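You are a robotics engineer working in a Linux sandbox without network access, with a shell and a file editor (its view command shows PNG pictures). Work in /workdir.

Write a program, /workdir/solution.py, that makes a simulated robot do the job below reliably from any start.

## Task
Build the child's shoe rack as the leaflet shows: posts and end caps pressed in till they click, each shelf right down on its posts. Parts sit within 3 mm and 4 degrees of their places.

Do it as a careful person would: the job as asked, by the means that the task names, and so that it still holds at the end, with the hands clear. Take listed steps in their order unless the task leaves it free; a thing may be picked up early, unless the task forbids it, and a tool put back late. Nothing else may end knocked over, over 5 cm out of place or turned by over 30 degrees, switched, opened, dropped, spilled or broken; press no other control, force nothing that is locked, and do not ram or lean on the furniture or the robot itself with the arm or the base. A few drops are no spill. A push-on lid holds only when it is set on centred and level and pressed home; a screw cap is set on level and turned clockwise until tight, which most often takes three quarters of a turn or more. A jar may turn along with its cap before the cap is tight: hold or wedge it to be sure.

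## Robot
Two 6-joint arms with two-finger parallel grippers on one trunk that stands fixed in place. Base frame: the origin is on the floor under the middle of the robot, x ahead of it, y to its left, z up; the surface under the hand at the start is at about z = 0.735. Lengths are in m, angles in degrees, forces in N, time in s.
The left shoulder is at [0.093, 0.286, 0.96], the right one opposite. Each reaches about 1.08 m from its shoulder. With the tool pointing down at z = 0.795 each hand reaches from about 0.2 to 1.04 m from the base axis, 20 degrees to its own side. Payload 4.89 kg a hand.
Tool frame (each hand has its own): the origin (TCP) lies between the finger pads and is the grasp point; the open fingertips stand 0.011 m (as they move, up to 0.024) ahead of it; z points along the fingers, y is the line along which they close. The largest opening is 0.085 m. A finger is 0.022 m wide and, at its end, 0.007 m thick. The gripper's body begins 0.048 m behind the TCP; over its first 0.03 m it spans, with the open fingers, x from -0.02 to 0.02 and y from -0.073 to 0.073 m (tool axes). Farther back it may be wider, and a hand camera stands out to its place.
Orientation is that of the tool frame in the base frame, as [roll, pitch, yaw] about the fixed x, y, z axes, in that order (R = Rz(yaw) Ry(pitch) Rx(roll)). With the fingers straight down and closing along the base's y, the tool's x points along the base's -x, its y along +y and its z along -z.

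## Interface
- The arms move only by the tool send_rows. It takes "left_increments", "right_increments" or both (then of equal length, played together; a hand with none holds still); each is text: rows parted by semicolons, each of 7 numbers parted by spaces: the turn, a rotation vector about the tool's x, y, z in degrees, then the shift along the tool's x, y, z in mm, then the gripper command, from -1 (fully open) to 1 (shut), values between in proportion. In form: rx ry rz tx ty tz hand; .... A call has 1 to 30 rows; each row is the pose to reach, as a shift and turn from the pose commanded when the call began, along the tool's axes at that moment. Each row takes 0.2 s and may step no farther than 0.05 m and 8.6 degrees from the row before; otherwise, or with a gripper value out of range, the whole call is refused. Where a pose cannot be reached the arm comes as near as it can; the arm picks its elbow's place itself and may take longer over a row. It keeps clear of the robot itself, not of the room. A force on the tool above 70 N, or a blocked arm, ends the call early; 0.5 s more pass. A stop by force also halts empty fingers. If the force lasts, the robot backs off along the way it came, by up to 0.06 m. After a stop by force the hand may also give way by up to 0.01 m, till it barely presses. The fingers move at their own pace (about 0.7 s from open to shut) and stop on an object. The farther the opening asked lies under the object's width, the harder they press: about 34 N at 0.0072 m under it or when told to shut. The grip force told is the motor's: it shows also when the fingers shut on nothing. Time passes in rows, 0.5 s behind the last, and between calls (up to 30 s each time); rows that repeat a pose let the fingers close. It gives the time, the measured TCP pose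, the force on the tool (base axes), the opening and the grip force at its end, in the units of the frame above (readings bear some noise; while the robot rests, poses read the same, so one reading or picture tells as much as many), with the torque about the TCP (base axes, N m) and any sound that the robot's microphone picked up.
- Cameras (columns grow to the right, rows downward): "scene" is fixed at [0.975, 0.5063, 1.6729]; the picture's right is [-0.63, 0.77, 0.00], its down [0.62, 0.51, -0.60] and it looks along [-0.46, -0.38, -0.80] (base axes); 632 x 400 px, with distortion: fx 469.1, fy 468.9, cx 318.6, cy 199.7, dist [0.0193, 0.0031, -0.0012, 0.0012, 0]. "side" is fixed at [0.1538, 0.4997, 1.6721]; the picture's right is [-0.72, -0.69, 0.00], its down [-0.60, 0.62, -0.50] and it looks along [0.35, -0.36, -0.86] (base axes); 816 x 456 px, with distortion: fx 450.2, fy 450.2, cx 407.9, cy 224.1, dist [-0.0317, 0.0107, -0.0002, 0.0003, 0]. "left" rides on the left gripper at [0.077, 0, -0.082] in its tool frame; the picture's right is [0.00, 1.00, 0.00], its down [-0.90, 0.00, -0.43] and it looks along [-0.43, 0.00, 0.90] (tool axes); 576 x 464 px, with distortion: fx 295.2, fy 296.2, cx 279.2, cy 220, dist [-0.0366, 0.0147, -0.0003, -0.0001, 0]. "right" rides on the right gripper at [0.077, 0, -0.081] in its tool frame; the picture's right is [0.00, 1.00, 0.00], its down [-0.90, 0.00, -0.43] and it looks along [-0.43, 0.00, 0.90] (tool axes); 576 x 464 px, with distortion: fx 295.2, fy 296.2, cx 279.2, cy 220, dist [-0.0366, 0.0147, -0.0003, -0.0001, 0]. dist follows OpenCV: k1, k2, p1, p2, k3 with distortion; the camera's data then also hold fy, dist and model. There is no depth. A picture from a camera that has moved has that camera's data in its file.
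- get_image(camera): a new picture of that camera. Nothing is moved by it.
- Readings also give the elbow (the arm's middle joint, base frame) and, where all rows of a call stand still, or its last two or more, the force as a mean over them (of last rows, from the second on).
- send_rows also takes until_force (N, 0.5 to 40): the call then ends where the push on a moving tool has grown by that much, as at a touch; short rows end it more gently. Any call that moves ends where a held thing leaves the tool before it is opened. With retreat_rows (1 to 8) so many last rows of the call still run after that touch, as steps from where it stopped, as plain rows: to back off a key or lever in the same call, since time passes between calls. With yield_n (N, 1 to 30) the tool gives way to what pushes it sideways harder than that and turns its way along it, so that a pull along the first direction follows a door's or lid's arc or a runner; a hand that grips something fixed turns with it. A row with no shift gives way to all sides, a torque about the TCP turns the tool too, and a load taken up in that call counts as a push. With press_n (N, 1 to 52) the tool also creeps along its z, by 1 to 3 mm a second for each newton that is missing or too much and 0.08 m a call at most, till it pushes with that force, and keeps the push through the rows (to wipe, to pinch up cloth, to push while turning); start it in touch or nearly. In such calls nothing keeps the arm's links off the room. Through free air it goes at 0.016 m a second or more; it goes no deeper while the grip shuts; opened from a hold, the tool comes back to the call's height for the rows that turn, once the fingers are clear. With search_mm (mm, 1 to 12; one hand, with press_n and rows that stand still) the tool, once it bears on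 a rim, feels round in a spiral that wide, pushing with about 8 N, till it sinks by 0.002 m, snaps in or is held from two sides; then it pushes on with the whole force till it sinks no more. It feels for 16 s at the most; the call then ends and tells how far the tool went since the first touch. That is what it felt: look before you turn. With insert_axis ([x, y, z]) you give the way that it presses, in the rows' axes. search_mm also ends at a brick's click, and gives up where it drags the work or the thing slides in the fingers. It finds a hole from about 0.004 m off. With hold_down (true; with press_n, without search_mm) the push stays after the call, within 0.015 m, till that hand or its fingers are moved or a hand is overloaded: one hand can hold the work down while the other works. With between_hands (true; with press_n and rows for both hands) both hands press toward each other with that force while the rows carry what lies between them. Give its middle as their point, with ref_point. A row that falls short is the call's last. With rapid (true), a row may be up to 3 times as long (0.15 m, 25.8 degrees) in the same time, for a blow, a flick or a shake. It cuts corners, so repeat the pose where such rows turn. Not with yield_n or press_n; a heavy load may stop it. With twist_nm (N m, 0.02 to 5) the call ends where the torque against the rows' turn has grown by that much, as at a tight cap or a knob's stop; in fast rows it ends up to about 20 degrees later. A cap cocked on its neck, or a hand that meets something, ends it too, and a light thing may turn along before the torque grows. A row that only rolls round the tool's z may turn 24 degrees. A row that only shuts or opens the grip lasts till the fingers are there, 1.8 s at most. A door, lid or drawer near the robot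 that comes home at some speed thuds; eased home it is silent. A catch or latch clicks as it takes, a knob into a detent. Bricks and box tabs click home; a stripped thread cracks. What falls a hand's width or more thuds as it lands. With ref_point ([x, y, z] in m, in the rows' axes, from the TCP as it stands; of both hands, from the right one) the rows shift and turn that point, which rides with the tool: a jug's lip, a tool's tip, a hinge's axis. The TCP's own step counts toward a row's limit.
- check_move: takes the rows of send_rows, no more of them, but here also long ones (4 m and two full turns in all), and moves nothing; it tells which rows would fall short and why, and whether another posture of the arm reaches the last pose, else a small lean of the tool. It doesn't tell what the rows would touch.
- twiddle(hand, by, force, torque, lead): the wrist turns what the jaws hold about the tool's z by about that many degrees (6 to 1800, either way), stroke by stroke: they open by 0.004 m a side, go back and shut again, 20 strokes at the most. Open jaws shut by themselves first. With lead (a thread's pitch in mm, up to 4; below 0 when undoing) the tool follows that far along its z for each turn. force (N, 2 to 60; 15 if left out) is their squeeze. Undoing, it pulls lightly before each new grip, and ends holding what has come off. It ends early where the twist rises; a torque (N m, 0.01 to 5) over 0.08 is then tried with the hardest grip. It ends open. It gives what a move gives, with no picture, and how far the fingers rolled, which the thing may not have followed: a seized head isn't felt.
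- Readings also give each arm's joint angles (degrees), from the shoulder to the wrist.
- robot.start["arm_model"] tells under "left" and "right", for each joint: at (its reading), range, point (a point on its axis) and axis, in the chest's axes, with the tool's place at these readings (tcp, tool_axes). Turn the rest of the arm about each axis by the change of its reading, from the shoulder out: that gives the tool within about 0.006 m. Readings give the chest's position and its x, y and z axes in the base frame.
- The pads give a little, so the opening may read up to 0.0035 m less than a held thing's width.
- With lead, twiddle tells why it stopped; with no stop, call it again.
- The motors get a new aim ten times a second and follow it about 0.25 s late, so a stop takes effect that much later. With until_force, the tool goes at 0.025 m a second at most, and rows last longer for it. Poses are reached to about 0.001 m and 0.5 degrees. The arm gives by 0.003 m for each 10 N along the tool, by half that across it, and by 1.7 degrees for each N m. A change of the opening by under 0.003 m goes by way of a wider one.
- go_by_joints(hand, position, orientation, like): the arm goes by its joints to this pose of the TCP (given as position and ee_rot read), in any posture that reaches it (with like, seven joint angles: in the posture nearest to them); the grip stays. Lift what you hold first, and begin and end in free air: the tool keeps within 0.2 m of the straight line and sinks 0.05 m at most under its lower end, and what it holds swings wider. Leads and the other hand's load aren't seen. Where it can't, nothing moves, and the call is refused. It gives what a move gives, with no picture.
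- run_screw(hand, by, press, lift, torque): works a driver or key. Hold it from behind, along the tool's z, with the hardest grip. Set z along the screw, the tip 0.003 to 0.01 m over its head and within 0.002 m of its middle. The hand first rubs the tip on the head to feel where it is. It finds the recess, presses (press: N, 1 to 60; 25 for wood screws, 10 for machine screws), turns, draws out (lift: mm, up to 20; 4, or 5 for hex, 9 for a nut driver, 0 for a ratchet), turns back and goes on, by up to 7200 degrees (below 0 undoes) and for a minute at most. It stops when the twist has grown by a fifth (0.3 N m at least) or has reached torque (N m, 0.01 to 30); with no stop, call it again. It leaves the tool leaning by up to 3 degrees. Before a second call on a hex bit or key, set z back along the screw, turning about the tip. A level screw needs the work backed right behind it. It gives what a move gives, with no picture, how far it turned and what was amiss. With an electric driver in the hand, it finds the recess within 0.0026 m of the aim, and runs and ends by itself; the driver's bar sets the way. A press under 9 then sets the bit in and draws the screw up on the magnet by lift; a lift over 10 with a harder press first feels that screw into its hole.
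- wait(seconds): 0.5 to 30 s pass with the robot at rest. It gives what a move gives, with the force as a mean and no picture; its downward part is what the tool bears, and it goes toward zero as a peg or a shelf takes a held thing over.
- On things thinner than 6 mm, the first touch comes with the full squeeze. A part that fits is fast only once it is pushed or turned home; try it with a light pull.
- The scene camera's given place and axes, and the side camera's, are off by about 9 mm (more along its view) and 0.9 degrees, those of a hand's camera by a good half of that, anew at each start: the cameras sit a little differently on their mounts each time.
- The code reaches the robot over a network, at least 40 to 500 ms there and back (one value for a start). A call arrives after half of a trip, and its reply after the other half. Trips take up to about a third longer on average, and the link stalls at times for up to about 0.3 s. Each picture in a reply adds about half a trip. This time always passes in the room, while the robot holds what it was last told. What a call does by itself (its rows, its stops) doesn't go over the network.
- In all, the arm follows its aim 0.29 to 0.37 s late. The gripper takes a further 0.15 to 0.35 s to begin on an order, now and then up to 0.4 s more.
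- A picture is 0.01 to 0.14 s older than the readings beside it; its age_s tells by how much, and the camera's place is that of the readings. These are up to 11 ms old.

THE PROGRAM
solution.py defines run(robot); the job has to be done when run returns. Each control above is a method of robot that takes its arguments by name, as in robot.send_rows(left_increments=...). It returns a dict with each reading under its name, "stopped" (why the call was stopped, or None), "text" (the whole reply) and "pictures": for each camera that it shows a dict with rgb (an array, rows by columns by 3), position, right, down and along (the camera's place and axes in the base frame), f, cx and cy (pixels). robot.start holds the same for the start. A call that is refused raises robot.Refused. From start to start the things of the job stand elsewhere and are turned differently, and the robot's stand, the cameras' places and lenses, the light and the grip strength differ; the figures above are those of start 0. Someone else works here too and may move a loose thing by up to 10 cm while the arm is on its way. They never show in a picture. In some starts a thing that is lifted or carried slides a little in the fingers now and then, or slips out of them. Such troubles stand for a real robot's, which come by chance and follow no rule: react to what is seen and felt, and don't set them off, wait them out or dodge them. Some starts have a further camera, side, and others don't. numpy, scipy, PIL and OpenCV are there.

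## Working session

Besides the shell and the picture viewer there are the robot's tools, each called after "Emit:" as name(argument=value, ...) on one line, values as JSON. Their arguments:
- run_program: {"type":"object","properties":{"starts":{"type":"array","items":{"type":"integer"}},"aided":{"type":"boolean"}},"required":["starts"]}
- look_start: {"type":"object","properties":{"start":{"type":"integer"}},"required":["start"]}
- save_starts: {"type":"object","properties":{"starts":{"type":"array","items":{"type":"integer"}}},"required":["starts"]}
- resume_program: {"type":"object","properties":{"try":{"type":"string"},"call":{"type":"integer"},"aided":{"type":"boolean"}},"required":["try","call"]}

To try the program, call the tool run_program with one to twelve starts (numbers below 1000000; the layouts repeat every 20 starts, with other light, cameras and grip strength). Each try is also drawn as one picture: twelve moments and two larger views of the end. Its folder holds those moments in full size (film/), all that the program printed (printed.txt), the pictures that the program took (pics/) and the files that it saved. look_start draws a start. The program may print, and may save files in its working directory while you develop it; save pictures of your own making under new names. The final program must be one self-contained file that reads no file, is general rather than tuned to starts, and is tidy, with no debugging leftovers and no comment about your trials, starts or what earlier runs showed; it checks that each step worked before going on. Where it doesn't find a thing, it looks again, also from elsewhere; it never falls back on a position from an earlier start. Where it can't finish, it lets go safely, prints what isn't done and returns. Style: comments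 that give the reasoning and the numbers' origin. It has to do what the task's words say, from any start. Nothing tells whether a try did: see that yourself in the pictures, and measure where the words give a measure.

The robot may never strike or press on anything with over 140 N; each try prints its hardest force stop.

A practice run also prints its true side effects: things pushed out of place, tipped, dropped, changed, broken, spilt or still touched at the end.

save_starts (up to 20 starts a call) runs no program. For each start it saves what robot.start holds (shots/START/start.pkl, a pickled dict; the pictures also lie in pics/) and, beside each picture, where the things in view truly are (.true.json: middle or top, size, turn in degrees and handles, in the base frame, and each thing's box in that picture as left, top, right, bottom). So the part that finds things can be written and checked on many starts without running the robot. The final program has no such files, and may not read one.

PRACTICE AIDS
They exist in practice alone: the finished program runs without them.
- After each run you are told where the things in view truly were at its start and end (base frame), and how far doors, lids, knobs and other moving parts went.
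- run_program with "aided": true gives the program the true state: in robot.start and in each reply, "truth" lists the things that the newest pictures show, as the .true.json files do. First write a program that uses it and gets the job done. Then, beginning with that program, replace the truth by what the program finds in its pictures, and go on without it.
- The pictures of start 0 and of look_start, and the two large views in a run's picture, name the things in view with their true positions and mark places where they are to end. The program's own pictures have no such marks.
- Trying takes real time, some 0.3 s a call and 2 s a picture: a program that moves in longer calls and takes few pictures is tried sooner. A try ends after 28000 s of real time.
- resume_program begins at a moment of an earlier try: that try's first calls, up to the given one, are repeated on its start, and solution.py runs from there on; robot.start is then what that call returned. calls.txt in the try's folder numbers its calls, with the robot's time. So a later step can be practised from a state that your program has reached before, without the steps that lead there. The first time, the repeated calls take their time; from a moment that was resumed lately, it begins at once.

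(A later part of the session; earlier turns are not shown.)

```bash
cd /workdir && cat src/a_parts.py src/b_vision.py | head -520
```

```text
"""Build the child's shoe rack: blue shelf, four posts, yellow shelf, four posts,
red shelf, four end caps, in the order that the leaflet shows.

Everything is measured with the hand cameras, by laying the outlines of the parts'
models on the edges in the pictures. Each part is looked at before it is grasped,
again in the fingers, and again over its place; a click, the depth reached and a
last look tell whether it is home. A part that has fallen is searched for, drawn
into the open, turned upright (from hand to hand if need be) and fitted like any other.

Lengths are in m, angles in degrees, forces in N. A pose is a 4 x 4 matrix. Sizes of
the robot come from its description, those of the kit and the workplace from calibrated
pictures; where they stand is measured anew each time.
"""
import copy
import itertools

import cv2
import numpy as np
from numpy.linalg import inv, norm
from scipy.ndimage import map_coordinates
from scipy.spatial import ConvexHull, cKDTree
from scipy.spatial.distance import cdist
from scipy.spatial.transform import Rotation

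# ------------------------------------------------------------------ poses

UP = np.array([0.0, 0.0, 1.0])


def frame(place=(0, 0, 0), axes=np.eye(3)):
    pose = np.eye(4)
    pose[:3, :3], pose[:3, 3] = axes, place
    return pose


def apply(pose, points):
    return np.asarray(points, float) @ pose[:3, :3].T + pose[:3, 3]


def shifted(pose, by):
    return frame(by) @ pose


def twist(six):
    """The pose for a shift and a rotation vector (in radians)."""
    return frame(six[:3], cv2.Rodrigues(np.array(six[3:6], float))[0])


def turn(order, angles):
    return Rotation.from_euler(order, angles, degrees=True).as_matrix()


def rotvec(axes):
    return Rotation.from_matrix(axes).as_rotvec()


def down(yaw=0.0, pitch=0.0, roll=0.0):
    """Tool axes, fingers down, camera on the robot's side; pitch < 0 leans the wrist that way."""
    return turn('xyz', [roll, pitch, yaw]) @ np.diag([-1.0, 1.0, -1.0])


def swing(start, end):
    """The shortest rotation that takes one unit vector to another."""
    axis = np.cross(start, end)
    angle = np.arctan2(norm(axis), np.dot(start, end))
    return Rotation.from_rotvec(axis / max(norm(axis), 1e-12) * angle).as_matrix()


def tilt(pose):
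    return np.degrees(np.arccos(np.clip(pose[2, 2], -1, 1)))


def heading(pose):
    return np.degrees(np.arctan2(pose[1, 0], pose[0, 0]))


def levelled(pose):
    """A shelf's pose made level; it is the same after half a turn, so its x is taken to point ahead."""
    return frame(pose[:3, 3], turn('z', (heading(pose) + 90) % 180 - 90))


def between(start, end, stride, angle=7.5):
    """Poses after start, up to end, at most stride and angle apart (a row may turn 8.6)."""
    shift, spin = end[:3, 3] - start[:3, 3], rotvec(start[:3, :3].T @ end[:3, :3])
    count = int(max(norm(shift) / stride, np.degrees(norm(spin)) / angle)) + 1
    return [shifted(start @ twist([0, 0, 0, *spin * k / count]), shift * k / count)
            for k in range(1, count + 1)]


def through(corners, stride):
    """Poses along straight lines from the first corner through all the others."""
    return [pose for ends in zip(corners, corners[1:]) for pose in between(*ends, stride)]


# ------------------------------------------------------------------ the parts
# A shelf's origin is its middle, with x along the slats; that of a peg (post or cap)
# is the middle of its foot, with z along it.

TABLE = 0.735                 # given as approximate; the true height is measured
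BOARD = 0.008                 # thickness of the work board that the kit lies on
SHELVES = ('blue', 'yellow', 'red')   # bottom to top, as on the leaflet
PEGS = ('post', 'post', 'cap')        # what goes into the sockets of each
CORNERS = [np.array([x, y, 0.0]) for x in (0.096, -0.096) for y in (-0.121, 0.121)]
RIM = 0.018                   # a socket's mouth above and below the shelf's middle
DEPTH = 0.016                 # how far a peg goes into a socket
SLAT_TOP = 0.0113
SLAT_PITCH = 0.041
COUNT = {'post': 8, 'cap': 4}
LENGTH = {'post': 0.14, 'cap': 0.0295}
WIDTH = {'post': 0.019, 'cap': 0.028, 'shelf': 0.018}   # where the fingers take hold
STOREY = LENGTH['post'] + 2 * (RIM - DEPTH)
BLOCK_FLOOR = 0.004           # a post in its wooden block stands this far above the board


def lathe(profile, at=(0, 0, 0)):
    """Corners of a body of revolution with a profile of (radius, height) pairs."""
    angle = np.linspace(0, 2 * np.pi, 32, endpoint=False)
    return np.vstack([np.c_[r * np.cos(angle), r * np.sin(angle), np.full(32, z)]
                      for r, z in profile]) + at


def bar(middle, half, bevel=0.001):
    """Corners of a box with bevelled edges."""
    signs = np.array(list(itertools.product((-1, 1), repeat=3)))
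    return np.vstack([middle + signs * (half - bevel * (1 - axis)) for axis in np.eye(3)])


# Each solid is a list of convex pieces.
SOLID = {
    'shelf': [bar((0, SLAT_PITCH * k, 0.0062), (0.096, 0.0089, 0.0051)) for k in range(-2, 3)]
    + [bar((0.096 * s, 0, 0.0032), (0.0029, 0.110, 0.0096)) for s in (-1, 1)]
    + [bar((0, 0.121 * s, 0.0032), (0.085, 0.0029, 0.0096)) for s in (-1, 1)]
    + [lathe([(0.0128, -RIM), (0.0138, -0.017), (0.0138, 0.017), (0.0128, RIM)], corner)
       for corner in CORNERS],
    'post': [lathe([(0.008, 0), (0.0095, 0.0015), (0.0095, 0.1385), (0.008, 0.14)])],
    'cap': [lathe([(0.0085, 0), (0.0095, 0.001), (0.0095, 0.0155)]),
            lathe([(0.014, 0.0155), (0.014, 0.0256), (0.010, 0.0295)])],
    'block': [bar((0, 0, 0.011), (0.025, 0.105, 0.011))],
}
# The leaflet is an A3 card that leans back by 28.5 degrees; its origin is the middle of its foot.
CARD = [np.array([(x, y, z) for x, z in ((0, 0.002), (0.142, 0.263)) for y in (-0.21, 0.21)])]
BORES = [lathe([(0.0098, 0.0155)], corner) for corner in CORNERS]   # below the chamfer
POST_TOP = [lathe([(0.0078, 0.14)])]                                # the tube's dark inside


def filled(pieces, spacing=0.004):
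    """Points that fill a solid, for the checks of clearance."""
    points = []
    for piece in pieces:
        grid = np.array(list(itertools.product(*[
            np.linspace(low, high, int((high - low) / spacing) + 2)
            for low, high in zip(piece.min(0), piece.max(0))])))
        faces = ConvexHull(piece).equations
        points.append(grid[(grid @ faces[:, :3].T + faces[:, 3]).max(1) < 0.001])
    return np.vstack(points)


CLOUD = {kind: filled(pieces) for kind, pieces in SOLID.items()}


class Part:
    """A post, cap, shelf (named by its colour) or block, and where it is believed to be."""

    def __init__(self, name, pose):
        self.name, self.pose = name, pose
        self.kind = 'shelf' if name in SHELVES else name

    @property
    def middle(self):
        return apply(self.pose, UP * LENGTH.get(self.kind, 0) / 2)

    @property
    def fallen(self):
        return tilt(self.pose) > (2 if self.kind == 'shelf' else 12)

    @property
    def overturned(self):
        return tilt(self.pose) > {'shelf': 90, 'cap': 135}.get(self.kind, 180)


def solids(parts):
    return [apply(part.pose, piece) for part in parts for piece in SOLID[part.kind]]


def peg_pose(kind, middle, axis):
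    """A peg is round, so its y may be taken level. Nearly on end, it stands on that end."""
    lean, bearing = np.degrees([np.arccos(np.clip(axis[2], -1, 1)), np.arctan2(axis[1], axis[0])])
    axes = turn('yz', [lean, bearing] if 12 < lean < 168 else [180 * (lean > 90), 0])
    return frame(middle - axes[:, 2] * LENGTH[kind] / 2, axes)


def finger_balls(opening):
    """Balls (x, y, z, radius) in the tool frame that cover the fingers and their links.

    A fingertip rides on a link 0.05715 long, so it moves ahead as the grip closes:
    from 0.011 to 0.024 before the TCP, as the robot's description says.
    """
    y = max(opening, 0) / 2
    z = np.sqrt(0.05715 ** 2 - (y - 0.0048) ** 2) - 0.0766
    swung = np.arcsin(0.0376 / 0.05715) - np.arcsin((y - 0.0048) / 0.05715) - 0.12
    knee = (0.0306 + 0.0317 * np.cos(swung), 0.0317 * np.sin(swung) - 0.083)
    links = [  # the two ends (y, z), half the thickness, half the width along x
        ((y + 0.0035, z + 0.041), (y + 0.0035, z + 0.008), 0.0035, 0.011),
        ((y + 0.008, z + 0.024), (y + 0.011, z + 0.002), 0.005, 0.008),
        ((y + 0.010, z), (y + 0.026, z - 0.0065), 0.007, 0.0135),
        ((y + 0.026, z - 0.0065), knee, 0.007, 0.0135),
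        ((y + 0.008, z), (0.0127, -0.0766), 0.007, 0.0195),
        (knee, (0.0306, -0.083), 0.007, 0.0135),
        ((0.005, -0.059), (0.02, -0.059), 0.011, 0.022)]
    return np.array([
        (x, side * u, v, radius)
        for start, end, radius, half in links
        for u, v in np.linspace(start, end, int(norm(np.subtract(start, end)) / radius / 1.2) + 2)
        for x in np.linspace(radius - half, half - radius, int(1.5 * (half / radius - 1)) + 2)
        for side in (-1, 1)])


# The rest of the hand, with about 0.005 to spare: its body up to the flange, the
# camera on its stalk, and the box opposite the camera.
HAND_BALLS = np.array([(0, 0, z, 0.046) for z in (-0.1, -0.13, -0.16, -0.19)] + [
    (0.08, 0, -0.095, 0.03), (0.05, 0, -0.11, 0.025), (-0.045, 0, -0.095, 0.03)])


# ------------------------------------------------------------------ seeing

# Colours are told by ratios of the channels, which hardly change with the light.
# Each shelf has weights for log R, G, B and a bound between it and the wood.
HUE = {'blue': ((-1, 0, 1), 0.25), 'red': ((1, -1, 0), 0.52), 'yellow': ((-1, 2, -1), 0.42)}
CELL = 0.002                  # a pixel of the plan views that are searched


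def cue_of(colours, cue):
    """How much colours look like a shelf's plastic, a white cap or a dark hole."""
    logs = np.log(colours + 8)
    if cue in HUE:
        return logs @ np.float32(HUE[cue][0])
    if cue == 'white':
        return 1.2 * logs.min(-1) - logs.max(-1)
    return -logs.max(-1)


def sample(image, pixels, order=1):
    return map_coordinates(image, [pixels[..., 1], pixels[..., 0]], order=order, mode='nearest')


def camera_pose(picture):
    axes = np.array([picture['right'], picture['down'], picture['along']]).T
    return frame(picture['position'], Rotation.from_matrix(axes).as_matrix())


class View:
    """A hand camera's picture, undistorted, with its pose and what the fingers hide."""

    def __init__(self, picture, mount, error, opening):
        self.lens = np.array([[picture['f'], 0, picture['cx']],
                              [0, picture['fy'], picture['cy']], [0, 0, 1]])
        size = picture['rgb'].shape[1::-1]
        maps = cv2.initUndistortRectifyMap(self.lens, np.array(picture['dist'], float), None,
                                           self.lens, size, cv2.CV_32FC1)
        rgb = cv2.remap(picture['rgb'], *maps, cv2.INTER_CUBIC, borderMode=cv2.BORDER_REPLICATE)
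        self.rgb = cv2.GaussianBlur(rgb.astype(np.float32), (0, 0), 0.6)
        self.told = camera_pose(picture)
        self.tool = self.told @ inv(mount)
        self.correct(error)
        self.hidden = np.ones(size[::-1], np.uint8)
        self.hidden[3:-3, 3:-3] = 0
        balls = finger_balls(opening)
        spots = apply(self.eye @ self.tool, balls[:, :3])
        for depth, (u, v), radius in zip(spots[:, 2], self.pixels(spots), balls[:, 3]):
            if depth > 0.015:
                cv2.circle(self.hidden, (int(u), int(v)), int(picture['f'] * radius / depth + 3), 1, -1)

    def correct(self, error):
        """Allow for how the camera sits on its mount; eye takes the base frame to its own."""
        self.eye = inv(self.told @ twist(error))
        self.place = inv(self.eye)[:3, 3]

    def pixels(self, points):
        return (points @ self.lens.T)[..., :2] / np.maximum(points[..., 2:], 1e-3)

    def hull(self, points):
        """Pixels of a convex piece's corners, and the indices of those on its outline."""
        pixels = self.pixels(points)
        return pixels, cv2.convexHull(pixels.astype(np.float32), returnPoints=False)[:, 0]

    def cover(self, mask, pieces, seen_as):
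        """Paint into mask what these pieces, at that pose before the camera, cover."""
        for piece in pieces:
            points = apply(seen_as, piece)
            if points[:, 2].min() > 0.01:
                pixels, rim = self.hull(points)
                cv2.fillConvexPoly(mask, np.int32(pixels[rim] * 16), 1, shift=4)
        return mask

    def without(self, pieces, border):
        """This view with these pieces, and a border of so many pixels round them, marked as hidden."""
        view = copy.copy(self)
        view.hidden = cv2.dilate(self.cover(self.hidden.copy(), pieces, self.eye), np.ones((2 * border + 1,) * 2))
        return view

    def plan(self, image, corner, size, axes=np.eye(3)):
        """An image of this view as a map of the plane through corner along axes; NaN if unseen."""
        cells = frame(corner, axes) @ np.array([[0, CELL, 0], [CELL, 0, 0], [0, 0, 0], [0, 0, 1]])
        image = np.where(self.hidden, np.nan, image).astype(np.float32)
        return cv2.warpPerspective(image, self.lens @ (self.eye @ cells)[:3], size[::-1],
                                   flags=cv2.INTER_LINEAR | cv2.WARP_INVERSE_MAP, borderValue=np.nan)


def outline(view, pieces, seen_as, spacing=4):
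    """Model points, about spacing pixels apart, on the visible outline, and its normals."""
    points, normals = [np.zeros((0, 3))], [np.zeros((0, 2))]
    for piece in pieces:
        seen = apply(seen_as, piece)
        if seen[:, 2].min() < 0.01:
            continue
        pixels, a = view.hull(seen)
        b = np.roll(a, -1)
        side = pixels[b] - pixels[a]
        length = norm(side, axis=1) + 1e-9
        ends = np.cumsum(length)
        way = np.linspace(0, ends[-1], int(np.clip(ends[-1] / spacing, 16, 400)), endpoint=False)
        k = np.searchsorted(ends, way, 'right')
        share = 1 - (ends[k] - way) / length[k]
        share *= seen[a[k], 2] / (share * seen[a[k], 2] + (1 - share) * seen[b[k], 2])  # perspective
        points.append(piece[a[k]] + (piece[b[k]] - piece[a[k]]) * share[:, None])
        normals.append(side[k, ::-1] * (1, -1) / length[k, None])
    points, normals = np.vstack(points), np.vstack(normals)
    pixels = view.pixels(apply(seen_as, points))
    covered = view.cover(view.hidden.copy(), pieces, seen_as)
    lost = (sample(view.hidden, pixels, 0) | sample(covered, pixels + 2.5 * normals, 0)
            | sample(covered, pixels + 4 * normals, 0))
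    return points[lost == 0], normals[lost == 0]


def edges(view, pixels, normals, cue, reach):
    """For each pixel the offset along its normal of the best edge within reach, and its strength.

    The cue chooses the edge (with 'any', every change of colour counts). Its exact place
    comes from the plain colours, since a logarithm would draw it to the darker side.
    """
    offsets = np.arange(-reach - 1.5, reach + 1.6, 0.5)
    line = pixels[:, None] + normals[:, None] * offsets[:, None]
    colours = np.stack([sample(view.rgb[..., c], line) for c in range(3)], -1)
    if cue == 'any':
        slope = norm(np.gradient(np.log(colours + 8), 0.5, axis=1), axis=2) / np.sqrt(3)
    elif cue == 'dark':   # from black to bright steel, a blurred edge would be drawn right out of reach
        slope = np.gradient(colours.max(-1), 0.5, axis=1) / (colours.max(-1).mean(1, keepdims=True) + 8)
    else:
        slope = -np.gradient(cue_of(colours, cue), 0.5, axis=1)
    best = 3 + (slope * np.exp(-0.2 * (offsets / reach) ** 2))[:, 3:-3].argmax(1)
    row, near = np.arange(len(pixels)), best[:, None] + np.arange(-3, 4)
    strength = slope[row, best] * (slope[row, best] > 0.97 * slope[row[:, None], near].max(1))
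    weight = np.einsum('ijc,ic->ij', np.gradient(colours, axis=1)[row[:, None], near],
                       colours[row, best + 3] - colours[row, best - 3])
    weight = np.maximum(weight - 0.4 * weight.max(1, keepdims=True), 0) + 1e-9
    return (weight * offsets[near]).sum(1) / weight.sum(1), strength


FAINT = 0.02   # the least change of a cue per pixel that is an edge and not grain


def match(view, pieces, cue, seen_as, reach):
    """Outline points with their normals, and the pixels and strengths of the edges found."""
    points, normals = outline(view, pieces, seen_as, 4 if cue in HUE else 2)
    seen = apply(seen_as, points)
    if cue == 'bore':   # beyond some 42 degrees the near rim hides the chamfer's edge
        open_to_view = -seen @ seen_as[:3, 2] > 0.74 * norm(seen, axis=1)
        points, normals, seen = points[open_to_view], normals[open_to_view], seen[open_to_view]
    pixels = view.pixels(seen)
    offset, strength = edges(view, pixels, normals, cue, reach)
    return points, normals, pixels + normals * offset[:, None], strength


def track(sights, spread, reaches):
    """Find the numbers x that lay the outlines on the pictures' edges (robust Gauss-Newton).

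    A sight is (view, pieces, cue, pose before the camera as a function of x). x is expected
    within spread of zero; the search reaches fewer pixels each round. Also gives, for each
    sight, how many outline points lie within a pixel of an edge and how many are visible.
    """
    x, prior = np.zeros(len(spread)), np.array(spread, float) ** -2

    def misses(x):
        return [np.sum((view.pixels(apply(seen_as(x), points)) - goal) * normals, 1)[strength > FAINT]
                for (view, _, _, seen_as), (points, normals, goal, strength) in zip(sights, found)]

    for reach in reaches:
        found = [match(view, pieces, cue, seen_as(x), reach) for view, pieces, cue, seen_as in sights]
        for _ in range(3):
            miss = np.concatenate(misses(x))
            slopes = np.stack([(np.concatenate(misses(x + nudge * 1e-5)) - miss) / 1e-5
                               for nudge in np.eye(len(x))], 1)
            weighted = slopes.T / (1 + (4 * miss / reach) ** 2)
            x = x - np.linalg.solve(weighted @ slopes + np.diag(prior), weighted @ miss + prior * x)
    return x, np.array([(np.sum(abs(miss) < 1), len(f[0])) for miss, f in zip(misses(x), found)])


def marks(part, free=range(4)):
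    """What is looked for of a part: (pieces, cue) pairs. free names a shelf's empty sockets."""
    if part.kind == 'shelf':
        return [(SOLID['shelf'], part.name), ([BORES[k] for k in free], 'bore')]
    if part.kind == 'cap':
        return [(SOLID['cap'], 'white')]
    return [(POST_TOP, 'dark'), (SOLID['post'], 'any')]


def fit(views, looks, pose, spread, pivot=None, reaches=(7, 4, 2)):
    """Refine a pose; gives it and the share of the first mark's outline that the pictures bear out.

    spread says how far it may shift (m) along and turn (degrees) about the axes of pivot.
    A part in plain view reaches a share of 0.8, a wrong place hardly 0.5. The callers' bounds
    lie between, and lower only where much of the part is hidden and its place is well known.
    """
    pivot = frame(pose[:3, 3]) if pivot is None else pivot
    rest = inv(pivot) @ pose
    sights = [(view, pieces, cue, lambda x, start=view.eye @ pivot: start @ twist(x) @ rest)
              for pieces, cue in looks for view in views]
    x, tally = track(sights, np.r_[spread[:3], np.radians(spread[3:])], reaches)
    hits, visible = tally[:len(views)].sum(0)
    return pivot @ twist(x) @ rest, hits / max(visible, 16)


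def outline_score(views, looks, pose, reach=1.5):
    """How clear the edges are within reach of the outline."""
    strengths = [match(view, pieces, cue, view.eye @ pose, reach)[3] for pieces, cue in looks for view in views]
    return np.mean([np.sqrt(np.maximum(s, 0)).sum() / (len(s) + 10) for s in strengths])


def likeliest(views, looks, poses, reach=1.5):
    return max(poses, key=lambda pose: outline_score(views, looks, pose, reach))


def window(middle, half):
    """Corner and size in cells of a plan view that reaches half (x, y) round middle."""
    return np.array(middle) - (*half, 0), tuple(int(2 * h / CELL) for h in half)


def search_shelf(view, colour, middle, half=(0.45, 0.7)):
    """The level pose, at the height of middle, at which a shelf best explains its colour."""
    corner, size = window(middle + UP * SLAT_TOP / 2, half)
    plan = np.nan_to_num(view.plan(np.sign(cue_of(view.rgb, colour) - HUE[colour][1]), corner, size))
    plan = cv2.resize(plan, None, fx=0.5, fy=0.5, interpolation=cv2.INTER_AREA)
    best = (-np.inf, None)
    for yaw in range(-90, 90, 3):
        # +1 on the plastic, a little below 0 in the gaps and round the shelf.
        pattern = np.zeros((101, 101), np.float32)
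        for pieces, value in (([bar((0, 0, 0), (0.125, 0.15, 0.01))], -0.7), (SOLID['shelf'], 1)):
            for piece in pieces:
                cells = (piece @ turn('z', yaw).T)[:, 1::-1] / (2 * CELL) + 50
                cv2.fillConvexPoly(pattern, cv2.convexHull(np.int32(cells * 16)), value, shift=4)
        score = cv2.filter2D(plan, -1, pattern, borderType=cv2.BORDER_CONSTANT)
        cell = np.array(np.unravel_index(score.argmax(), score.shape))
        if score.max() > best[0]:
            place = [*(corner[:2] + (2 * cell + 0.5) * CELL), middle[2]]
            best = (score.max(), frame(place, turn('z', yaw)))
    return best[1]


def search_leaflet(views, near):
    """The pose of the leaflet, which stands near this one.

    Its edge hardly shows against the table, but its print does. Only on the card's true
    plane do all views agree on that print, and it reaches across the card's whole width.
    """
    inks = [np.log(view.rgb.min(-1) + 8) for view in views]
    inks = [np.clip(cv2.GaussianBlur(ink, (0, 0), 2) - cv2.GaussianBlur(ink, (0, 0), 6), -0.1, 0.1) for ink in inks]

    def maps(pose):
        """Each view's map of the card's plane, up to 0.36 to either side, in cells of twice the size."""
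        corner, axes = apply(pose, (0, -0.36, 0)), pose[:3, :3] @ turn('y', -61.5) * 2
        return np.array([view.plan(ink, corner, (70, 181), axes) for view, ink in zip(views, inks)])

    def agreement(pose):
        plans = maps(pose)
        return np.sum((np.nansum(plans, 0) ** 2 - np.nansum(plans ** 2, 0)) / np.isfinite(plans).sum(0).clip(1))

    pose = near
    for steps, ahead, yaw in ((range(-8, 9), 0.008, 2.5), (range(-3, 4), 0.002, 0.6)):
        pose = max((pose @ frame((i * ahead, 0, 0), turn('z', j * yaw)) for i in steps for j in steps), key=agreement)
    printed = np.nansum(np.sign(np.fmin.reduce(abs(maps(pose))) - 0.015), 0)   # the table varies by less
    covered = np.convolve(printed, np.ones(111), 'same')   # the card's 0.42, and the blur at both ends
    return pose @ frame((0, 2 * CELL * covered.argmax() - 0.36, 0))


def peaks(score, corner, least, apart):
    """(score, place) of the summits of a plan of scores, best first."""
    score = np.nan_to_num(score, nan=-9).astype(np.float32)
    cells = np.argwhere((score > least) & (score == cv2.dilate(score, np.ones((int(apart / CELL) | 1,) * 2))))
    return sorted(((score[i, j], corner + (i * CELL, j * CELL, 0)) for i, j in cells), key=lambda p: -p[0])


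def raised(plan, view, corner, rise):
    """A view's plan as it would be for things that lie higher than corner by rise."""
    scale, nadir = 1 - rise / (view.place[2] - corner[2]), (view.place - corner)[1::-1] / CELL
    return cv2.warpAffine(plan, np.c_[np.eye(2) * scale, nadir * (1 - scale)], plan.shape[::-1], borderValue=np.nan)


CONTRAST = {'post': 0.8, 'cap': 0.6, 'speck': 0.07}   # the spot score of a clear one


def spot_scores(view, kind, corner, size):
    """How much each cell stands out from all round it as a post's dark top, a white cap or any speck.

    The table has a cap's colour. There it shows as a speck: by its shading and shadow the
    brightness varies in all directions, as it doesn't along a straight edge.
    """
    logs = np.log(view.rgb + 8)
    if kind == 'speck':
        plan = view.plan(logs.mean(-1), corner, size)
        x, y = np.nan_to_num(np.gradient(plan))
        xx, xy, yy = [cv2.GaussianBlur(product, (0, 0), 0.008 / CELL) for product in (x * x, x * y, y * y)]
        return np.where(np.isnan(plan), np.nan, np.sqrt(abs(xx + yy - np.hypot(xx - yy, 2 * xy)) / 2))
    light = logs.max(-1) - np.median(logs.max(-1)[view.hidden == 0])
    colour = np.ptp(logs, axis=-1)   # below 0.3 for grey under any colour cast; wood has 0.35 and more
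    if kind == 'post':
        image, wrong, radii = -light - colour / 2, (light > -0.15) | (colour > 0.4), (0.004, 0.011)
    else:
        image, wrong, radii = cue_of(view.rgb, 'white'), (light < 0) | (colour > 0.35), (0.006, 0.024)
    plan, compass = view.plan(image, corner, size), np.arange(8) * np.pi / 4
    inside, outside = [
```

```bash
cd /workdir && sed -n '298,467p' src/b_vision.py; cat src/c_motion.py src/d_grasps.py
```

```text
    plan, compass = view.plan(image, corner, size), np.arange(8) * np.pi / 4
    inside, outside = [
        np.sort([np.roll(plan, cells, (0, 1)) for cells in
                 np.rint(np.c_[np.cos(compass), np.sin(compass)] * radius / CELL).astype(int)], 0)
        for radius in radii]
    return (inside[1] - outside[-3]) * (1 - view.plan(wrong, corner, size))


def find_spots(views, kind, middle, span):
    """Spots, from the height of middle up by span, that several views agree on.

    Gives (score, place, the four views that show it best) for each, the clearest first.
    """
    corner, size = window(middle, (0.45, 0.64))
    plans, spots = [spot_scores(view, kind, corner, size) for view in views], []
    for rise in np.arange(0, span, 0.004):
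        scores = np.array([raised(plan, view, corner, rise) for plan, view in zip(plans, views)])
        witnesses = np.isfinite(scores).sum(0).clip(2, 4)   # a place near the table's ends is in few views
        agreed = np.sort(np.nan_to_num(scores / CONTRAST[kind]).clip(0, 1), 0)[-4:].sum(0) / witnesses
        for score, place in peaks(agreed, corner + UP * rise, 0.28, 0.02):
            row, column, _ = np.rint((place - corner) / CELL).astype(int)
            spots.append((score, place, [views[k] for k in np.argsort(-scores[:, row, column])[:4]]))
    return sorted(spots, key=lambda spot: -spot[0])


# A cap rests on its foot, on its crown, on the side of its head, or on the rims of head and foot.
CAP_RESTS = [np.eye(3), turn('y', 180)] + [turn('yz', [lean, yaw]) for lean in (74, 90) for yaw in range(0, 360, 30)]


def fit_cap(views, cue, middle, gap):
    """The pose of a cap that lies anyhow about this place, and the share of its outline that is seen.

    From above, one on its head looks like an upright one that lies lower. gap tells how far points
    are from all else: the cap has to rest on something.
    """
    def height(pose):
        return gap(apply(pose, CLOUD['cap']))

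    def merit(pose, reach):
        return outline_score(views, looks, pose, reach) - 20 * max(abs(height(pose)) - 0.003, 0)

    # The place is the least sure along the line of sight.
    sight = middle - np.mean([view.place for view in views], 0)
    looks, fits = [(SOLID['cap'], cue)], []
    for rests in (CAP_RESTS[:1], CAP_RESTS[1:2], CAP_RESTS[2:]):
        poses = [frame(middle - axes[:, 2] * 0.018, axes) for axes in rests]
        poses = [shifted(pose, sight * lower / -sight[2]) for pose in poses for lower in (0, 0.006, height(pose))]
        pose = max(poses, key=lambda pose: merit(pose, 3))
        fits.append(fit(views, looks, pose, (0.003, 0.003, 0.003, 4, 4, 15), frame(middle), (4, 3, 2)))
    return max(fits, key=lambda found: merit(found[0], 1) + found[1] / 2)


class Rods:
    """Finds posts that lie or lean anyhow, as two straight edges with grey steel between.

    A rod is a row of six numbers: its middle and its direction.
    """

    def __init__(self, views, floor):
        self.views, self.floor, self.maps = views, floor, []
        for view in views:
            logs = np.log(view.rgb + 8)
            down_, right = np.gradient(logs, axis=(0, 1))
            light = logs.sum(-1)
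            logs -= np.median(logs[light > np.percentile(light, 80)], 0)   # the table, under this light
            grey = np.clip(3 - np.ptp(logs, axis=-1) / 0.12, 0, 1) * np.clip(logs.mean(-1) / 0.3 + 2.5, 0, 1)
            tensor = [(a * b).mean(-1) for a, b in ((right, right), (right, down_), (down_, down_))]
            self.maps.append(np.dstack([*tensor, grey]) * (1 - view.hidden[..., None]))

    def score_in(self, k, rods):
        """From 0 to 1: both sides are edges all along, and neither goes on beyond the ends."""
        view = self.views[k]
        stations = np.r_[np.linspace(-0.065, 0.065, 14), -0.09, -0.078, 0.078, 0.09][:, None]
        way = rods[:, None, 3:] @ view.eye[:3, :3].T
        axis = apply(view.eye, rods[:, None, :3]) + stations * way
        across = np.cross(way, axis)
        across *= WIDTH['post'] / 2 / norm(across, axis=-1, keepdims=True)
        pixels = np.float32(view.pixels(axis + across * np.array([-1, 1, 0])[:, None, None, None]))
        run = pixels[2, :, 13] - pixels[2, :, 0]
        c, s = (run / (norm(run, axis=1, keepdims=True) + 1e-6)).T[..., None]
        xx, xy, yy, grey = np.moveaxis([cv2.remap(self.maps[k], p, None, cv2.INTER_LINEAR) for p in pixels], -1, 0)
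        along = np.maximum(c * c * xx + 2 * c * s * xy + s * s * yy, 0)
        edge = np.maximum(np.sqrt(np.maximum(xx + yy - along, 0)) - 2 * np.sqrt(along), 0)[:2]
        edge /= edge + 0.03
        sides = np.sqrt(edge[..., :14].mean(-1).prod(0)) * grey[2, :, :14].mean(-1)
        beyond = (edge[..., 14:].min(0) * grey[2, :, 14:]).reshape(-1, 2, 2).mean(-1).max(-1)
        return sides - 0.5 * beyond

    def score(self, rods):
        """The mean of the better views, since in others something may be in the way. None is under the table."""
        scores = -np.sort(-np.nan_to_num([self.score_in(k, rods) for k in range(len(self.views))]), 0)
        witnesses = sum(1 - sample(view.hidden, view.pixels(apply(view.eye, rods[:, :3])), 0) for view in self.views)
        count = witnesses.clip(2, np.clip(len(scores) // 2, 2, 4))   # a place by the wall is in few views
        lowest = rods[:, 2] - abs(rods[:, 5]) * LENGTH['post'] / 2
        return (scores.cumsum(0)[count - 1, np.arange(len(rods))] / count
                - 30 * np.maximum(self.floor + 0.007 - lowest, 0))

    def seeds(self, k, height):
        """Level rods at that height through the grey pixels at which edges run one way, best first."""
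        view = self.views[k]
        xx, xy, yy, _ = np.moveaxis(cv2.GaussianBlur(self.maps[k], (0, 0), 4), -1, 0)
        clear = np.hypot(xx - yy, 2 * xy) > 0.5 * (xx + yy) + 1e-4
        v, u = np.nonzero(clear & (self.maps[k][..., 3] > 0.5))
        v, u = [a[:: len(a) // 20000 + 1] for a in (v, u)]
        angle = np.arctan2(2 * xy, xx - yy)[v, u] / 2
        rays = np.array([np.c_[u - step * np.sin(angle), v + step * np.cos(angle), np.ones(len(u))] for step in (0, 5)])
        rays = rays @ inv(view.lens).T @ view.eye[:3, :3]
        here, ahead = view.place + rays * (height - view.place[2]) / rays[..., 2:]
        rods = np.c_[here, (ahead - here) / norm(ahead - here, axis=1, keepdims=True)]
        score = self.score_in(k, rods)
        return rods[np.argsort(-score)[:np.sum(score > 0.2)]]

    def refine(self, rod, eye):
        """Climb to the best rod near by. Seen from eye it hardly changes: mostly its depth and slope do."""
        chance = np.random.default_rng(0)
        for size in (1, 1, 0.6, 0.4, 0.3, 0.2, 0.1):
            sight = (rod[:3] - eye) / norm(rod[:3] - eye)
            side = np.cross(sight, rod[3:])
            steps = np.array([np.r_[shift, 0, 0, 0] for shift in (0.02 * sight, 0.012 * rod[3:], 0.001 * side)]
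                             + [np.r_[0, 0, 0, slope] for slope in (0.3 * sight, 0.02 * side)])
            rods = np.vstack([rod, rod + chance.normal(0, size, (300, 5)) @ steps])
            rods[:, 3:] /= norm(rods[:, 3:], axis=1, keepdims=True)
            rod = rods[self.score(rods).argmax()]
        return rod

    def find(self, height, possible):
        """The best few rods of each view; possible tells for places whether a post may lie there."""
        found = []
        for k, view in enumerate(self.views):
            rods = self.seeds(k, height)
            rods = rods[possible(rods[:, :3])]
            for _ in range(4):
                if len(rods):
                    found.append(self.refine(rods[0], view.place))
                    rods = rods[norm(rods[:, :3] - rods[0, :3], axis=1) > 0.04]
        return found


def colour_mask(view, colour):
    return np.float32(cue_of(view.rgb, colour) > HUE[colour][1]) * (1 - view.hidden)


def search_fallen_shelf(views, colour, near):
    """The pose, level or not, at which a shelf best explains its colour in several views.

    Many poses are tried at random, and the better ones varied less and less, on ever sharper masks.
    These don't tell which way up it is.
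    """
    grid = np.array(list(itertools.product(np.arange(-0.126, 0.13, 0.015), np.arange(-15, 16) * 0.01025, [0.006])))
    plastic = cKDTree(CLOUD['shelf']).query(grid)[0] < 0.003
    weights = np.where(plastic, 1 / plastic.sum(), -1 / (~plastic).sum())
    masks = [colour_mask(view, colour) for view in views]
    chance, found = np.random.default_rng(0), []
    for yaw in range(0, 180, 30):
        poses = np.array([frame(near, turn('z', yaw))] * 12)
        for size in np.geomspace(1, 0.015, 16):
            changes = chance.normal(0, size, (40 * len(poses), 6)) * (0.08, 0.08, 0.08, 0.4, 0.4, 0.2)
            poses = np.repeat(poses, 40, 0)
            changes[::40] = 0
            poses[:, :3, :3] = Rotation.from_rotvec(changes[:, 3:]).as_matrix() @ poses[:, :3, :3]
            poses[:, :3, 3] += changes[:, :3]
            score = 0
            for view, mask in zip(views, masks):
                seen = view.eye @ poses
                pixels = view.pixels(grid @ seen[:, :3, :3].transpose(0, 2, 1) + seen[:, None, :3, 3])
                blurred = cv2.GaussianBlur(mask, (0, 0), 1 + 14 * size)
                score = score + cv2.remap(blurred, np.float32(pixels), None, cv2.INTER_LINEAR) @ weights
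            poses = poses[np.argsort(-score)[:12]]
        found.append((score.max(), poses[0]))
    return max(found, key=lambda one: one[0])[1]


# ------------------------------------------------------------------ moving

OPEN = 0.085
SLOW = 0.003    # m a row (0.015 m/s) where a touch is expected
CARRY = 0.02    # m a row (0.1 m/s) with a part in the fingers
TIP = 0.0244    # how far the shut fingertips stand before the TCP
WRIST = 0.242   # from the TCP back to where the last two joints' axes cross
# Degrees kept from the two ends of each joint's range; the third joint is fixed. The arm's model
# is good to 0.006, and an elbow bent by 25 degrees stays 0.02 short of the full reach.
JOINT_SPARE = np.array([(6, 6, 0, 23, 6, 6, 6), (-6, -6, 0, -6, -6, -6, -6)])


class Trouble(Exception):
    """A step did not work; the text says what was seen or felt."""


class Arm:
    """One arm with its camera, and the part (load) that it holds at the pose grip."""

    def __init__(self, robot, name, sounds):
        self.robot, self.name, self.side = robot, name, 1 if name == 'left' else -1
        self.width, self.load, self.grip, self.sounds = OPEN, None, None, sounds
        self.model = {key: np.array(value, float) for key, value in robot.start['arm_model'][name].items()}
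        self.chest = frame(robot.start['chest position'], np.array(robot.start['chest axes']).T)
        self.read(robot.start)
        self.mount = inv(self.pose) @ camera_pose(robot.start['pictures'][name])
        self.camera_error = np.zeros(6)

    def is_at(self, pose):
        self.pose = pose
        self.tool_in_model = inv(self.links(self.joints)[-1]) @ pose   # so that the model is exact right here

    def read(self, reply):
        self.joints = np.array(reply[self.name + '_joint angles'], float)
        self.is_at(frame(reply[self.name + '_position'], turn('xyz', reply[self.name + '_ee_rot'])))
        self.opening = reply[self.name + '_opening']
        self.sounds.append(str(reply.get('heard')))
        if self.load and self.opening < 0.012:   # every part is 0.018 or more across
            name, self.load = self.load.name, None
            raise Trouble(f'the {name} has left the fingers')

    def look(self):
        reply = self.robot.get_image(camera=self.name)
        self.sounds.append(str(reply.get('heard')))
        view = View(reply['pictures'][self.name], self.mount, self.camera_error, self.opening)
        self.is_at(view.tool)   # newer and finer than the last reading
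        return view

    def rows(self, poses):
        """Rows from the measured pose: the commanded one isn't told, and the two drift apart."""
        steps = [inv(self.pose) @ pose for pose in poses]
        return {self.name + '_increments': '; '.join(
            ' '.join('%.3f' % number for number in
                     (*np.degrees(rotvec(step[:3, :3])), *step[:3, 3] * 1000, 1 - 2 * self.width / OPEN))
            for step in steps)}

    def move(self, *goals, stride=0.04, **guard):
        """Go through the goals in straight lines; False if the robot stopped on the way."""
        poses = through((self.pose, *goals), stride)
        for first in range(0, len(poses), 30):
            reply = self.robot.send_rows(**self.rows(poses[first:first + 30]), **guard)
            self.read(reply)
            if reply['stopped']:
                return False
        return True

    def rise(self, by, stride=CARRY):
        self.move(shifted(self.pose, UP * by), stride=stride)

    def set_fingers(self, width):
        self.width = width
        self.move(self.pose)

    def settle(self, goal, points=((0, 0, 0),), within=0.0006):
        """Bring these points of the tool frame to where goal has them.

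        A move ends a millimetre and half a degree off, so what is left is asked for again.
        """
        for attempt in range(6):
            miss = apply(goal, points) - apply(self.pose, points)
            if norm(miss[:, :2], axis=1).max() < within and abs(miss[:, 2].mean()) < 0.0015:
                return
            with_turn = attempt == 0 or (len(points) > 1 and attempt < 3)
            self.move(goal if with_turn else shifted(self.pose, 0.8 * miss.mean(0)), stride=CARRY / 2)

    def links(self, joints):
        """For each joint, the pose that takes the arm's model to where that link now is."""
        poses = [self.chest]
        for angle, axis, point in zip(np.radians(joints - self.model['at']), self.model['axis'], self.model['point']):
            poses.append(poses[-1] @ frame(point) @ twist([0, 0, 0, *axis * angle]) @ frame(-point))
        return np.array(poses[1:])

    def joint_points(self, links):
        return np.einsum('kij,kj->ki', links[:, :3, :3], self.model['point']) + links[:, :3, 3]

    def solve(self, goal, joints):
        """Joint angles for a pose, in the posture of the given ones; None if out of reach."""
        low, high = self.model['range'].T + JOINT_SPARE
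        low, high = np.minimum(low, self.joints - 2), np.maximum(high, self.joints + 2)
        for _ in range(30):
            links = self.links(joints)
            tool = links[-1] @ self.tool_in_model
            miss = np.r_[goal[:3, 3] - tool[:3, 3], rotvec(goal[:3, :3] @ tool[:3, :3].T)]
            if norm(miss) < 0.002:
                return joints if np.all((joints >= low) & (joints <= high)) else None
            axes = np.einsum('kij,kj->ki', links[:, :3, :3], self.model['axis'])
            slopes = np.c_[np.cross(axes, tool[:3, 3] - self.joint_points(links)), axes]
            change = slopes @ np.linalg.solve(slopes.T @ slopes + 1e-4 * np.eye(6), miss)
            joints = joints + np.degrees(change) * min(1, 0.3 / abs(change).max())
        return None

    def body_balls(self, pose, joints):
        """Balls that cover the forearm, the wrist's housings and the hand without its fingers."""
        elbow, first, second = self.joint_points(self.links(joints))[3:6]
        wrist = apply(pose, (0, 0, -WRIST))
        return np.vstack([np.c_[np.linspace(elbow, first, 6), np.full(6, 0.06)],
                          np.c_[[second, (first + second) / 2, (second + wrist) / 2, wrist], np.full(4, 0.065)],
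                          np.c_[apply(pose, HAND_BALLS[:, :3]), HAND_BALLS[:, 3]]])


# The workplace, in the layout's frame: on the table, under the middle of the bottom
# shelf's place, x away from the robot.
BOARD_AREA = np.array([(-0.23, -0.45), (0.12, 0.45)])
BLOCKS_AHEAD = 0.073
LEAFLET_AHEAD = 0.184         # give or take some centimetres; it is measured
TABLE_EDGE = -0.25
WALL = 0.594                  # on the left
TALLEST = 0.35                # nothing is higher than the finished rack
STANDOFF = 0.05               # height over the grasp from which a part is looked at


def from_leaflet(leaflet, points):
    """Distance from a wedge that holds the card and the stand behind it."""
    x, y, z = apply(inv(leaflet), points).T
    return np.max([0.477 * z - 0.879 * x - 0.001, abs(y) - 0.225, z - 0.27], 0)


def on_board(points):
    return np.all((points[..., :2] > BOARD_AREA[0]) & (points[..., :2] < BOARD_AREA[1]), -1)


class Room:
    """All that an arm must keep clear of: workplace, parts and the other arm."""

    def __init__(self, layout, leaflet, parts, other_arm):
        self.to_layout, self.leaflet = inv(layout), leaflet
        self.tree = cKDTree(np.vstack([np.zeros((1, 3))] + [apply(part.pose, CLOUD[part.kind]) for part in parts]),
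                            balanced_tree=False)
        self.other = other_arm.body_balls(other_arm.pose, other_arm.joints)

    def gap(self, points, radii=0.0):
        """The least room, up to some centimetres, between these balls and anything else."""
        local = apply(self.to_layout, points)
        other = norm(points[:, None] - self.other[:, :3], axis=2) - self.other[:, 3] - 0.03
        return np.min(np.min([local[:, 2] - BOARD * on_board(local), WALL - local[:, 1],
                              self.tree.query(points, distance_upper_bound=np.max(radii) + 0.06)[0],
                              from_leaflet(self.leaflet, points), other.min(1)], 0) - radii)

    def allows(self, arm, poses, margin, width, load=None, joints=None):
        """The joint angles at the last pose if all can be reached with margin to spare, else None.

        load: points in the tool frame that are carried along.
        """
        hand, joints = np.vstack([finger_balls(width), HAND_BALLS]), arm.joints if joints is None else joints
        for pose in poses:
            if self.gap(apply(pose, hand[:, :3]), hand[:, 3]) < margin:
                return None
            if load is not None and self.gap(apply(pose, load)) < margin:
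                return None
        for pose in poses:
            joints = arm.solve(pose, joints)
            if joints is None:
                return None
            body = arm.body_balls(pose, joints)
            if self.gap(body[:, :3], body[:, 3]) < margin:
                return None
        return joints

    def way_out(self, balls, along):
        """Shifts that lead these balls from a narrow place up into the open, or None.

        Each step goes where there is most room; along is one more direction worth trying.
        """
        ways = np.array([UP, along] + [turn('yz', [lean, bearing])[:, 2]
                                       for lean in (25, 50, 80) for bearing in range(0, 360, 45)]) * 0.012
        shifts, needed = [np.zeros(3)], 5
        while balls[:, 2].min() + shifts[-1][2] < TABLE + TALLEST:
            gaps = [self.gap(balls[:, :3] + shifts[-1] + ways[0], balls[:, 3])]
            if gaps[0] < 0.01:
                gaps += [self.gap(balls[:, :3] + shifts[-1] + way, balls[:, 3]) for way in ways[1:]]
                needed = max(needed, len(shifts) + 1)
            best = np.argmax(np.minimum(gaps, 0.01) + 0.15 * ways[:len(gaps), 2])
            if gaps[best] < min(0.0005 * len(shifts), 0.003) or len(shifts) > 50:
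                return None
            shifts.append(shifts[-1] + ways[best])
        return (shifts + [shifts[-1] + UP * STANDOFF])[1:needed]

    def route(self, arm, goal, width):
        """Corners of the lowest roomy way to goal: up as far as needed, across, and down.

        Failing that, as next to the wall, the highest way that touches nothing.
        """
        load = slid = None
        if arm.load:   # on the way it may slide down in the fingers, by more than the margin
            cloud = CLOUD[arm.load.kind]
            load = apply(arm.grip, cloud[::max(1, len(cloud) // 300)])
            slid = np.vstack([load, load - 0.01 * arm.pose[2, :3]])
        lowest = min(arm.pose[2, 3], goal[2, 3])
        heights = np.arange(lowest, max(lowest + 0.01, TABLE + 0.56), 0.02)
        for height, margin in [(height, 0.015) for height in heights] + [(height, 0.003) for height in heights[::-3]]:
            up, over = [shifted(pose, UP * max(0, height - pose[2, 3])) for pose in (arm.pose, goal)]
            joints = self.allows(arm, [up] + between(up, over, 0.025), margin, width, slid)
            if joints is not None and self.allows(arm, between(over, goal, 0.02), 0.0, width, load, joints) is not None:
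                return [corner for corner, end in ((up, arm.pose), (over, goal)) if corner[2, 3] > end[2, 3]] + [goal]
        return None


# ------------------------------------------------------------------ grasps

# The point of each part that the fingers take, and how far before the TCP it then lies.
# A post is held 0.015 under its top, so that the finger links pass over its neighbours; a cap
# by its head, with 0.007 of the pads below that in case it slides; a shelf by its middle slat.
HOLD = {'post': (0.125, 0.0), 'cap': (0.0205, 0.013), 'shelf': (0.0062, 0.006)}
# So the fingertips meet the shelf's rails before a cap is home: it is left this proud, and pressed.
PROUD = {'post': 0.0, 'cap': 0.005}
# A fallen peg leaves less room under it, and may be free to grasp only elsewhere along it.
FALLEN_HOLDS = {'post': list(itertools.product((0.13, 0.12, 0.11, 0.095, 0.075), (0.008, 0.018, 0.0225))),
                'cap': [(0.0205, 0.016), (0.0205, 0.02)]}
# A cap on its crown is taken by its stem; an overturned shelf has its slats close to the board.
OVERTURNED_HOLD = {'cap': (0.007, 0.021), 'shelf': (0.0062, 0.0155)}
# A fallen shelf may have a post sticking through it, and be free only on another slat or aside.
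SHELF_HOLDS = list(itertools.product((0, -0.025, 0.025, -0.05, 0.05), SLAT_PITCH * np.arange(-2, 3), [0]))
APPROACH_WIDTH = {'post': 0.036, 'cap': 0.04, 'shelf': 0.029}


def grasp_of(height, ahead, axes):
    return frame(UP * height - axes[:, 2] * ahead, axes)


def grasps(part, in_passing):
    """(pose of the part, pose of the hand in its frame), the handiest first.

    in_passing: the part is only to be moved to a free place, so a worse hold will do.
    The pads always close square to a peg. The hand's slant to a fallen peg is how far it will
    lean when the peg stands again, so a small slant counts as much as a small lean now.
    """
    def strain(pose, grasp):
        hand = pose @ grasp
        lean, slant = 180 - tilt(hand), 180 - tilt(grasp)
        yaw = abs(np.degrees(np.arctan2(hand[0, 1], hand[1, 1])))
        if lean > 61:
            return np.inf
        if part.kind == 'shelf':   # off its middle, its weight tries to turn it in the fingers
            return lean + min(slant, 180 - slant) + 0.3 * yaw + 1000 * norm(grasp[:2, 3])
        if not in_passing:
            return 3 * lean + yaw + 30 * max(0, hand[0, 2] * -3)
        return (1.5 * slant + lean + 0.2 * yaw + 200 * abs(hand[2, 1])
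                + 1000 * abs(norm(grasp[:3, 3] - UP * HOLD[part.kind][0])))

    poses = [part.pose]
    if part.kind == 'shelf':
        holds, slants = (SHELF_HOLDS, (0, 20, -20)) if in_passing else ([(0, 0, 0)], [0])
        depth = (OVERTURNED_HOLD if part.overturned else HOLD)['shelf']
        choices = [shifted(grasp_of(*depth, down(yaw, slant, 180 * part.overturned)), hold)
                   for hold in holds for yaw in (0, 180) for slant in slants]
    else:
        holds, slants = [HOLD[part.kind]], (0, 15, 25, 35)
        if in_passing:
            holds, slants = FALLEN_HOLDS[part.kind], (0, 20, 35, 45, 55, 70, 90, 110, 135, 155, 180)
            if part.kind == 'post' and part.fallen:   # its two ends are alike
                poses.append(peg_pose('post', part.middle, -part.pose[:3, 2]))
                slants = slants[:7]
            elif part.overturned:
                holds = [OVERTURNED_HOLD['cap']]
        choices = [grasp_of(*hold, turn('yz', [-slant, spin]) @ down(flip)) for slant in slants
                   for spin in range(0, 360, 15) for flip in (0, 180)[:1 + (0 < slant < 180)] for hold in holds]
    ranked = sorted(((strain(*pair), pair) for pair in itertools.product(poses, choices)), key=lambda one: one[0])
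    return [pair for cost, pair in ranked if cost < np.inf]


def centred(grip, grasp, kind):
    """Where the pads put a part as they close: parallel to them, and midway as was planned."""
    if kind == 'shelf':
        axes = swing(grip[:3, 1], (0, np.sign(grip[1, 1]), 0)) @ grip[:3, :3]
    else:
        axes = swing(grip[:3, 2], grip[:3, 2] * (1, 0, 1) / norm(grip[::2, 2])) @ grip[:3, :3]
    return frame(apply(grip, grasp[:3, 3]) * (1, 0, 1) - axes @ grasp[:3, 3], axes)


def carrying_poses(kind, pose, hand, seat):
    """Poses, the least turned first, in which a hand that holds a part at pose would have it at seat."""
    if kind == 'shelf':
        ends = [seat @ frame(axes=turn('z', 180 * (pose[:3, 0] @ seat[:3, 0] < 0)))]
    else:   # a peg may end turned any way about the vertical
        middle, axes = Part(kind, seat).middle, swing(pose[:3, 2], seat[:3, 2]) @ pose[:3, :3]
        ends = [frame(middle, turn('z', spin) @ axes) @ frame(-UP * LENGTH[kind] / 2)
                for spin in sorted(range(-150, 181, 30), key=abs)]
    return [end @ inv(pose) @ hand for end in ends]


def moved(before, after, kind):
    """How far the part's outermost points lie apart in two poses."""
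    points = CORNERS if kind == 'shelf' else [UP * 0, UP * LENGTH[kind]]
    return norm(apply(before, points) - apply(after, points), axis=1).max()
```

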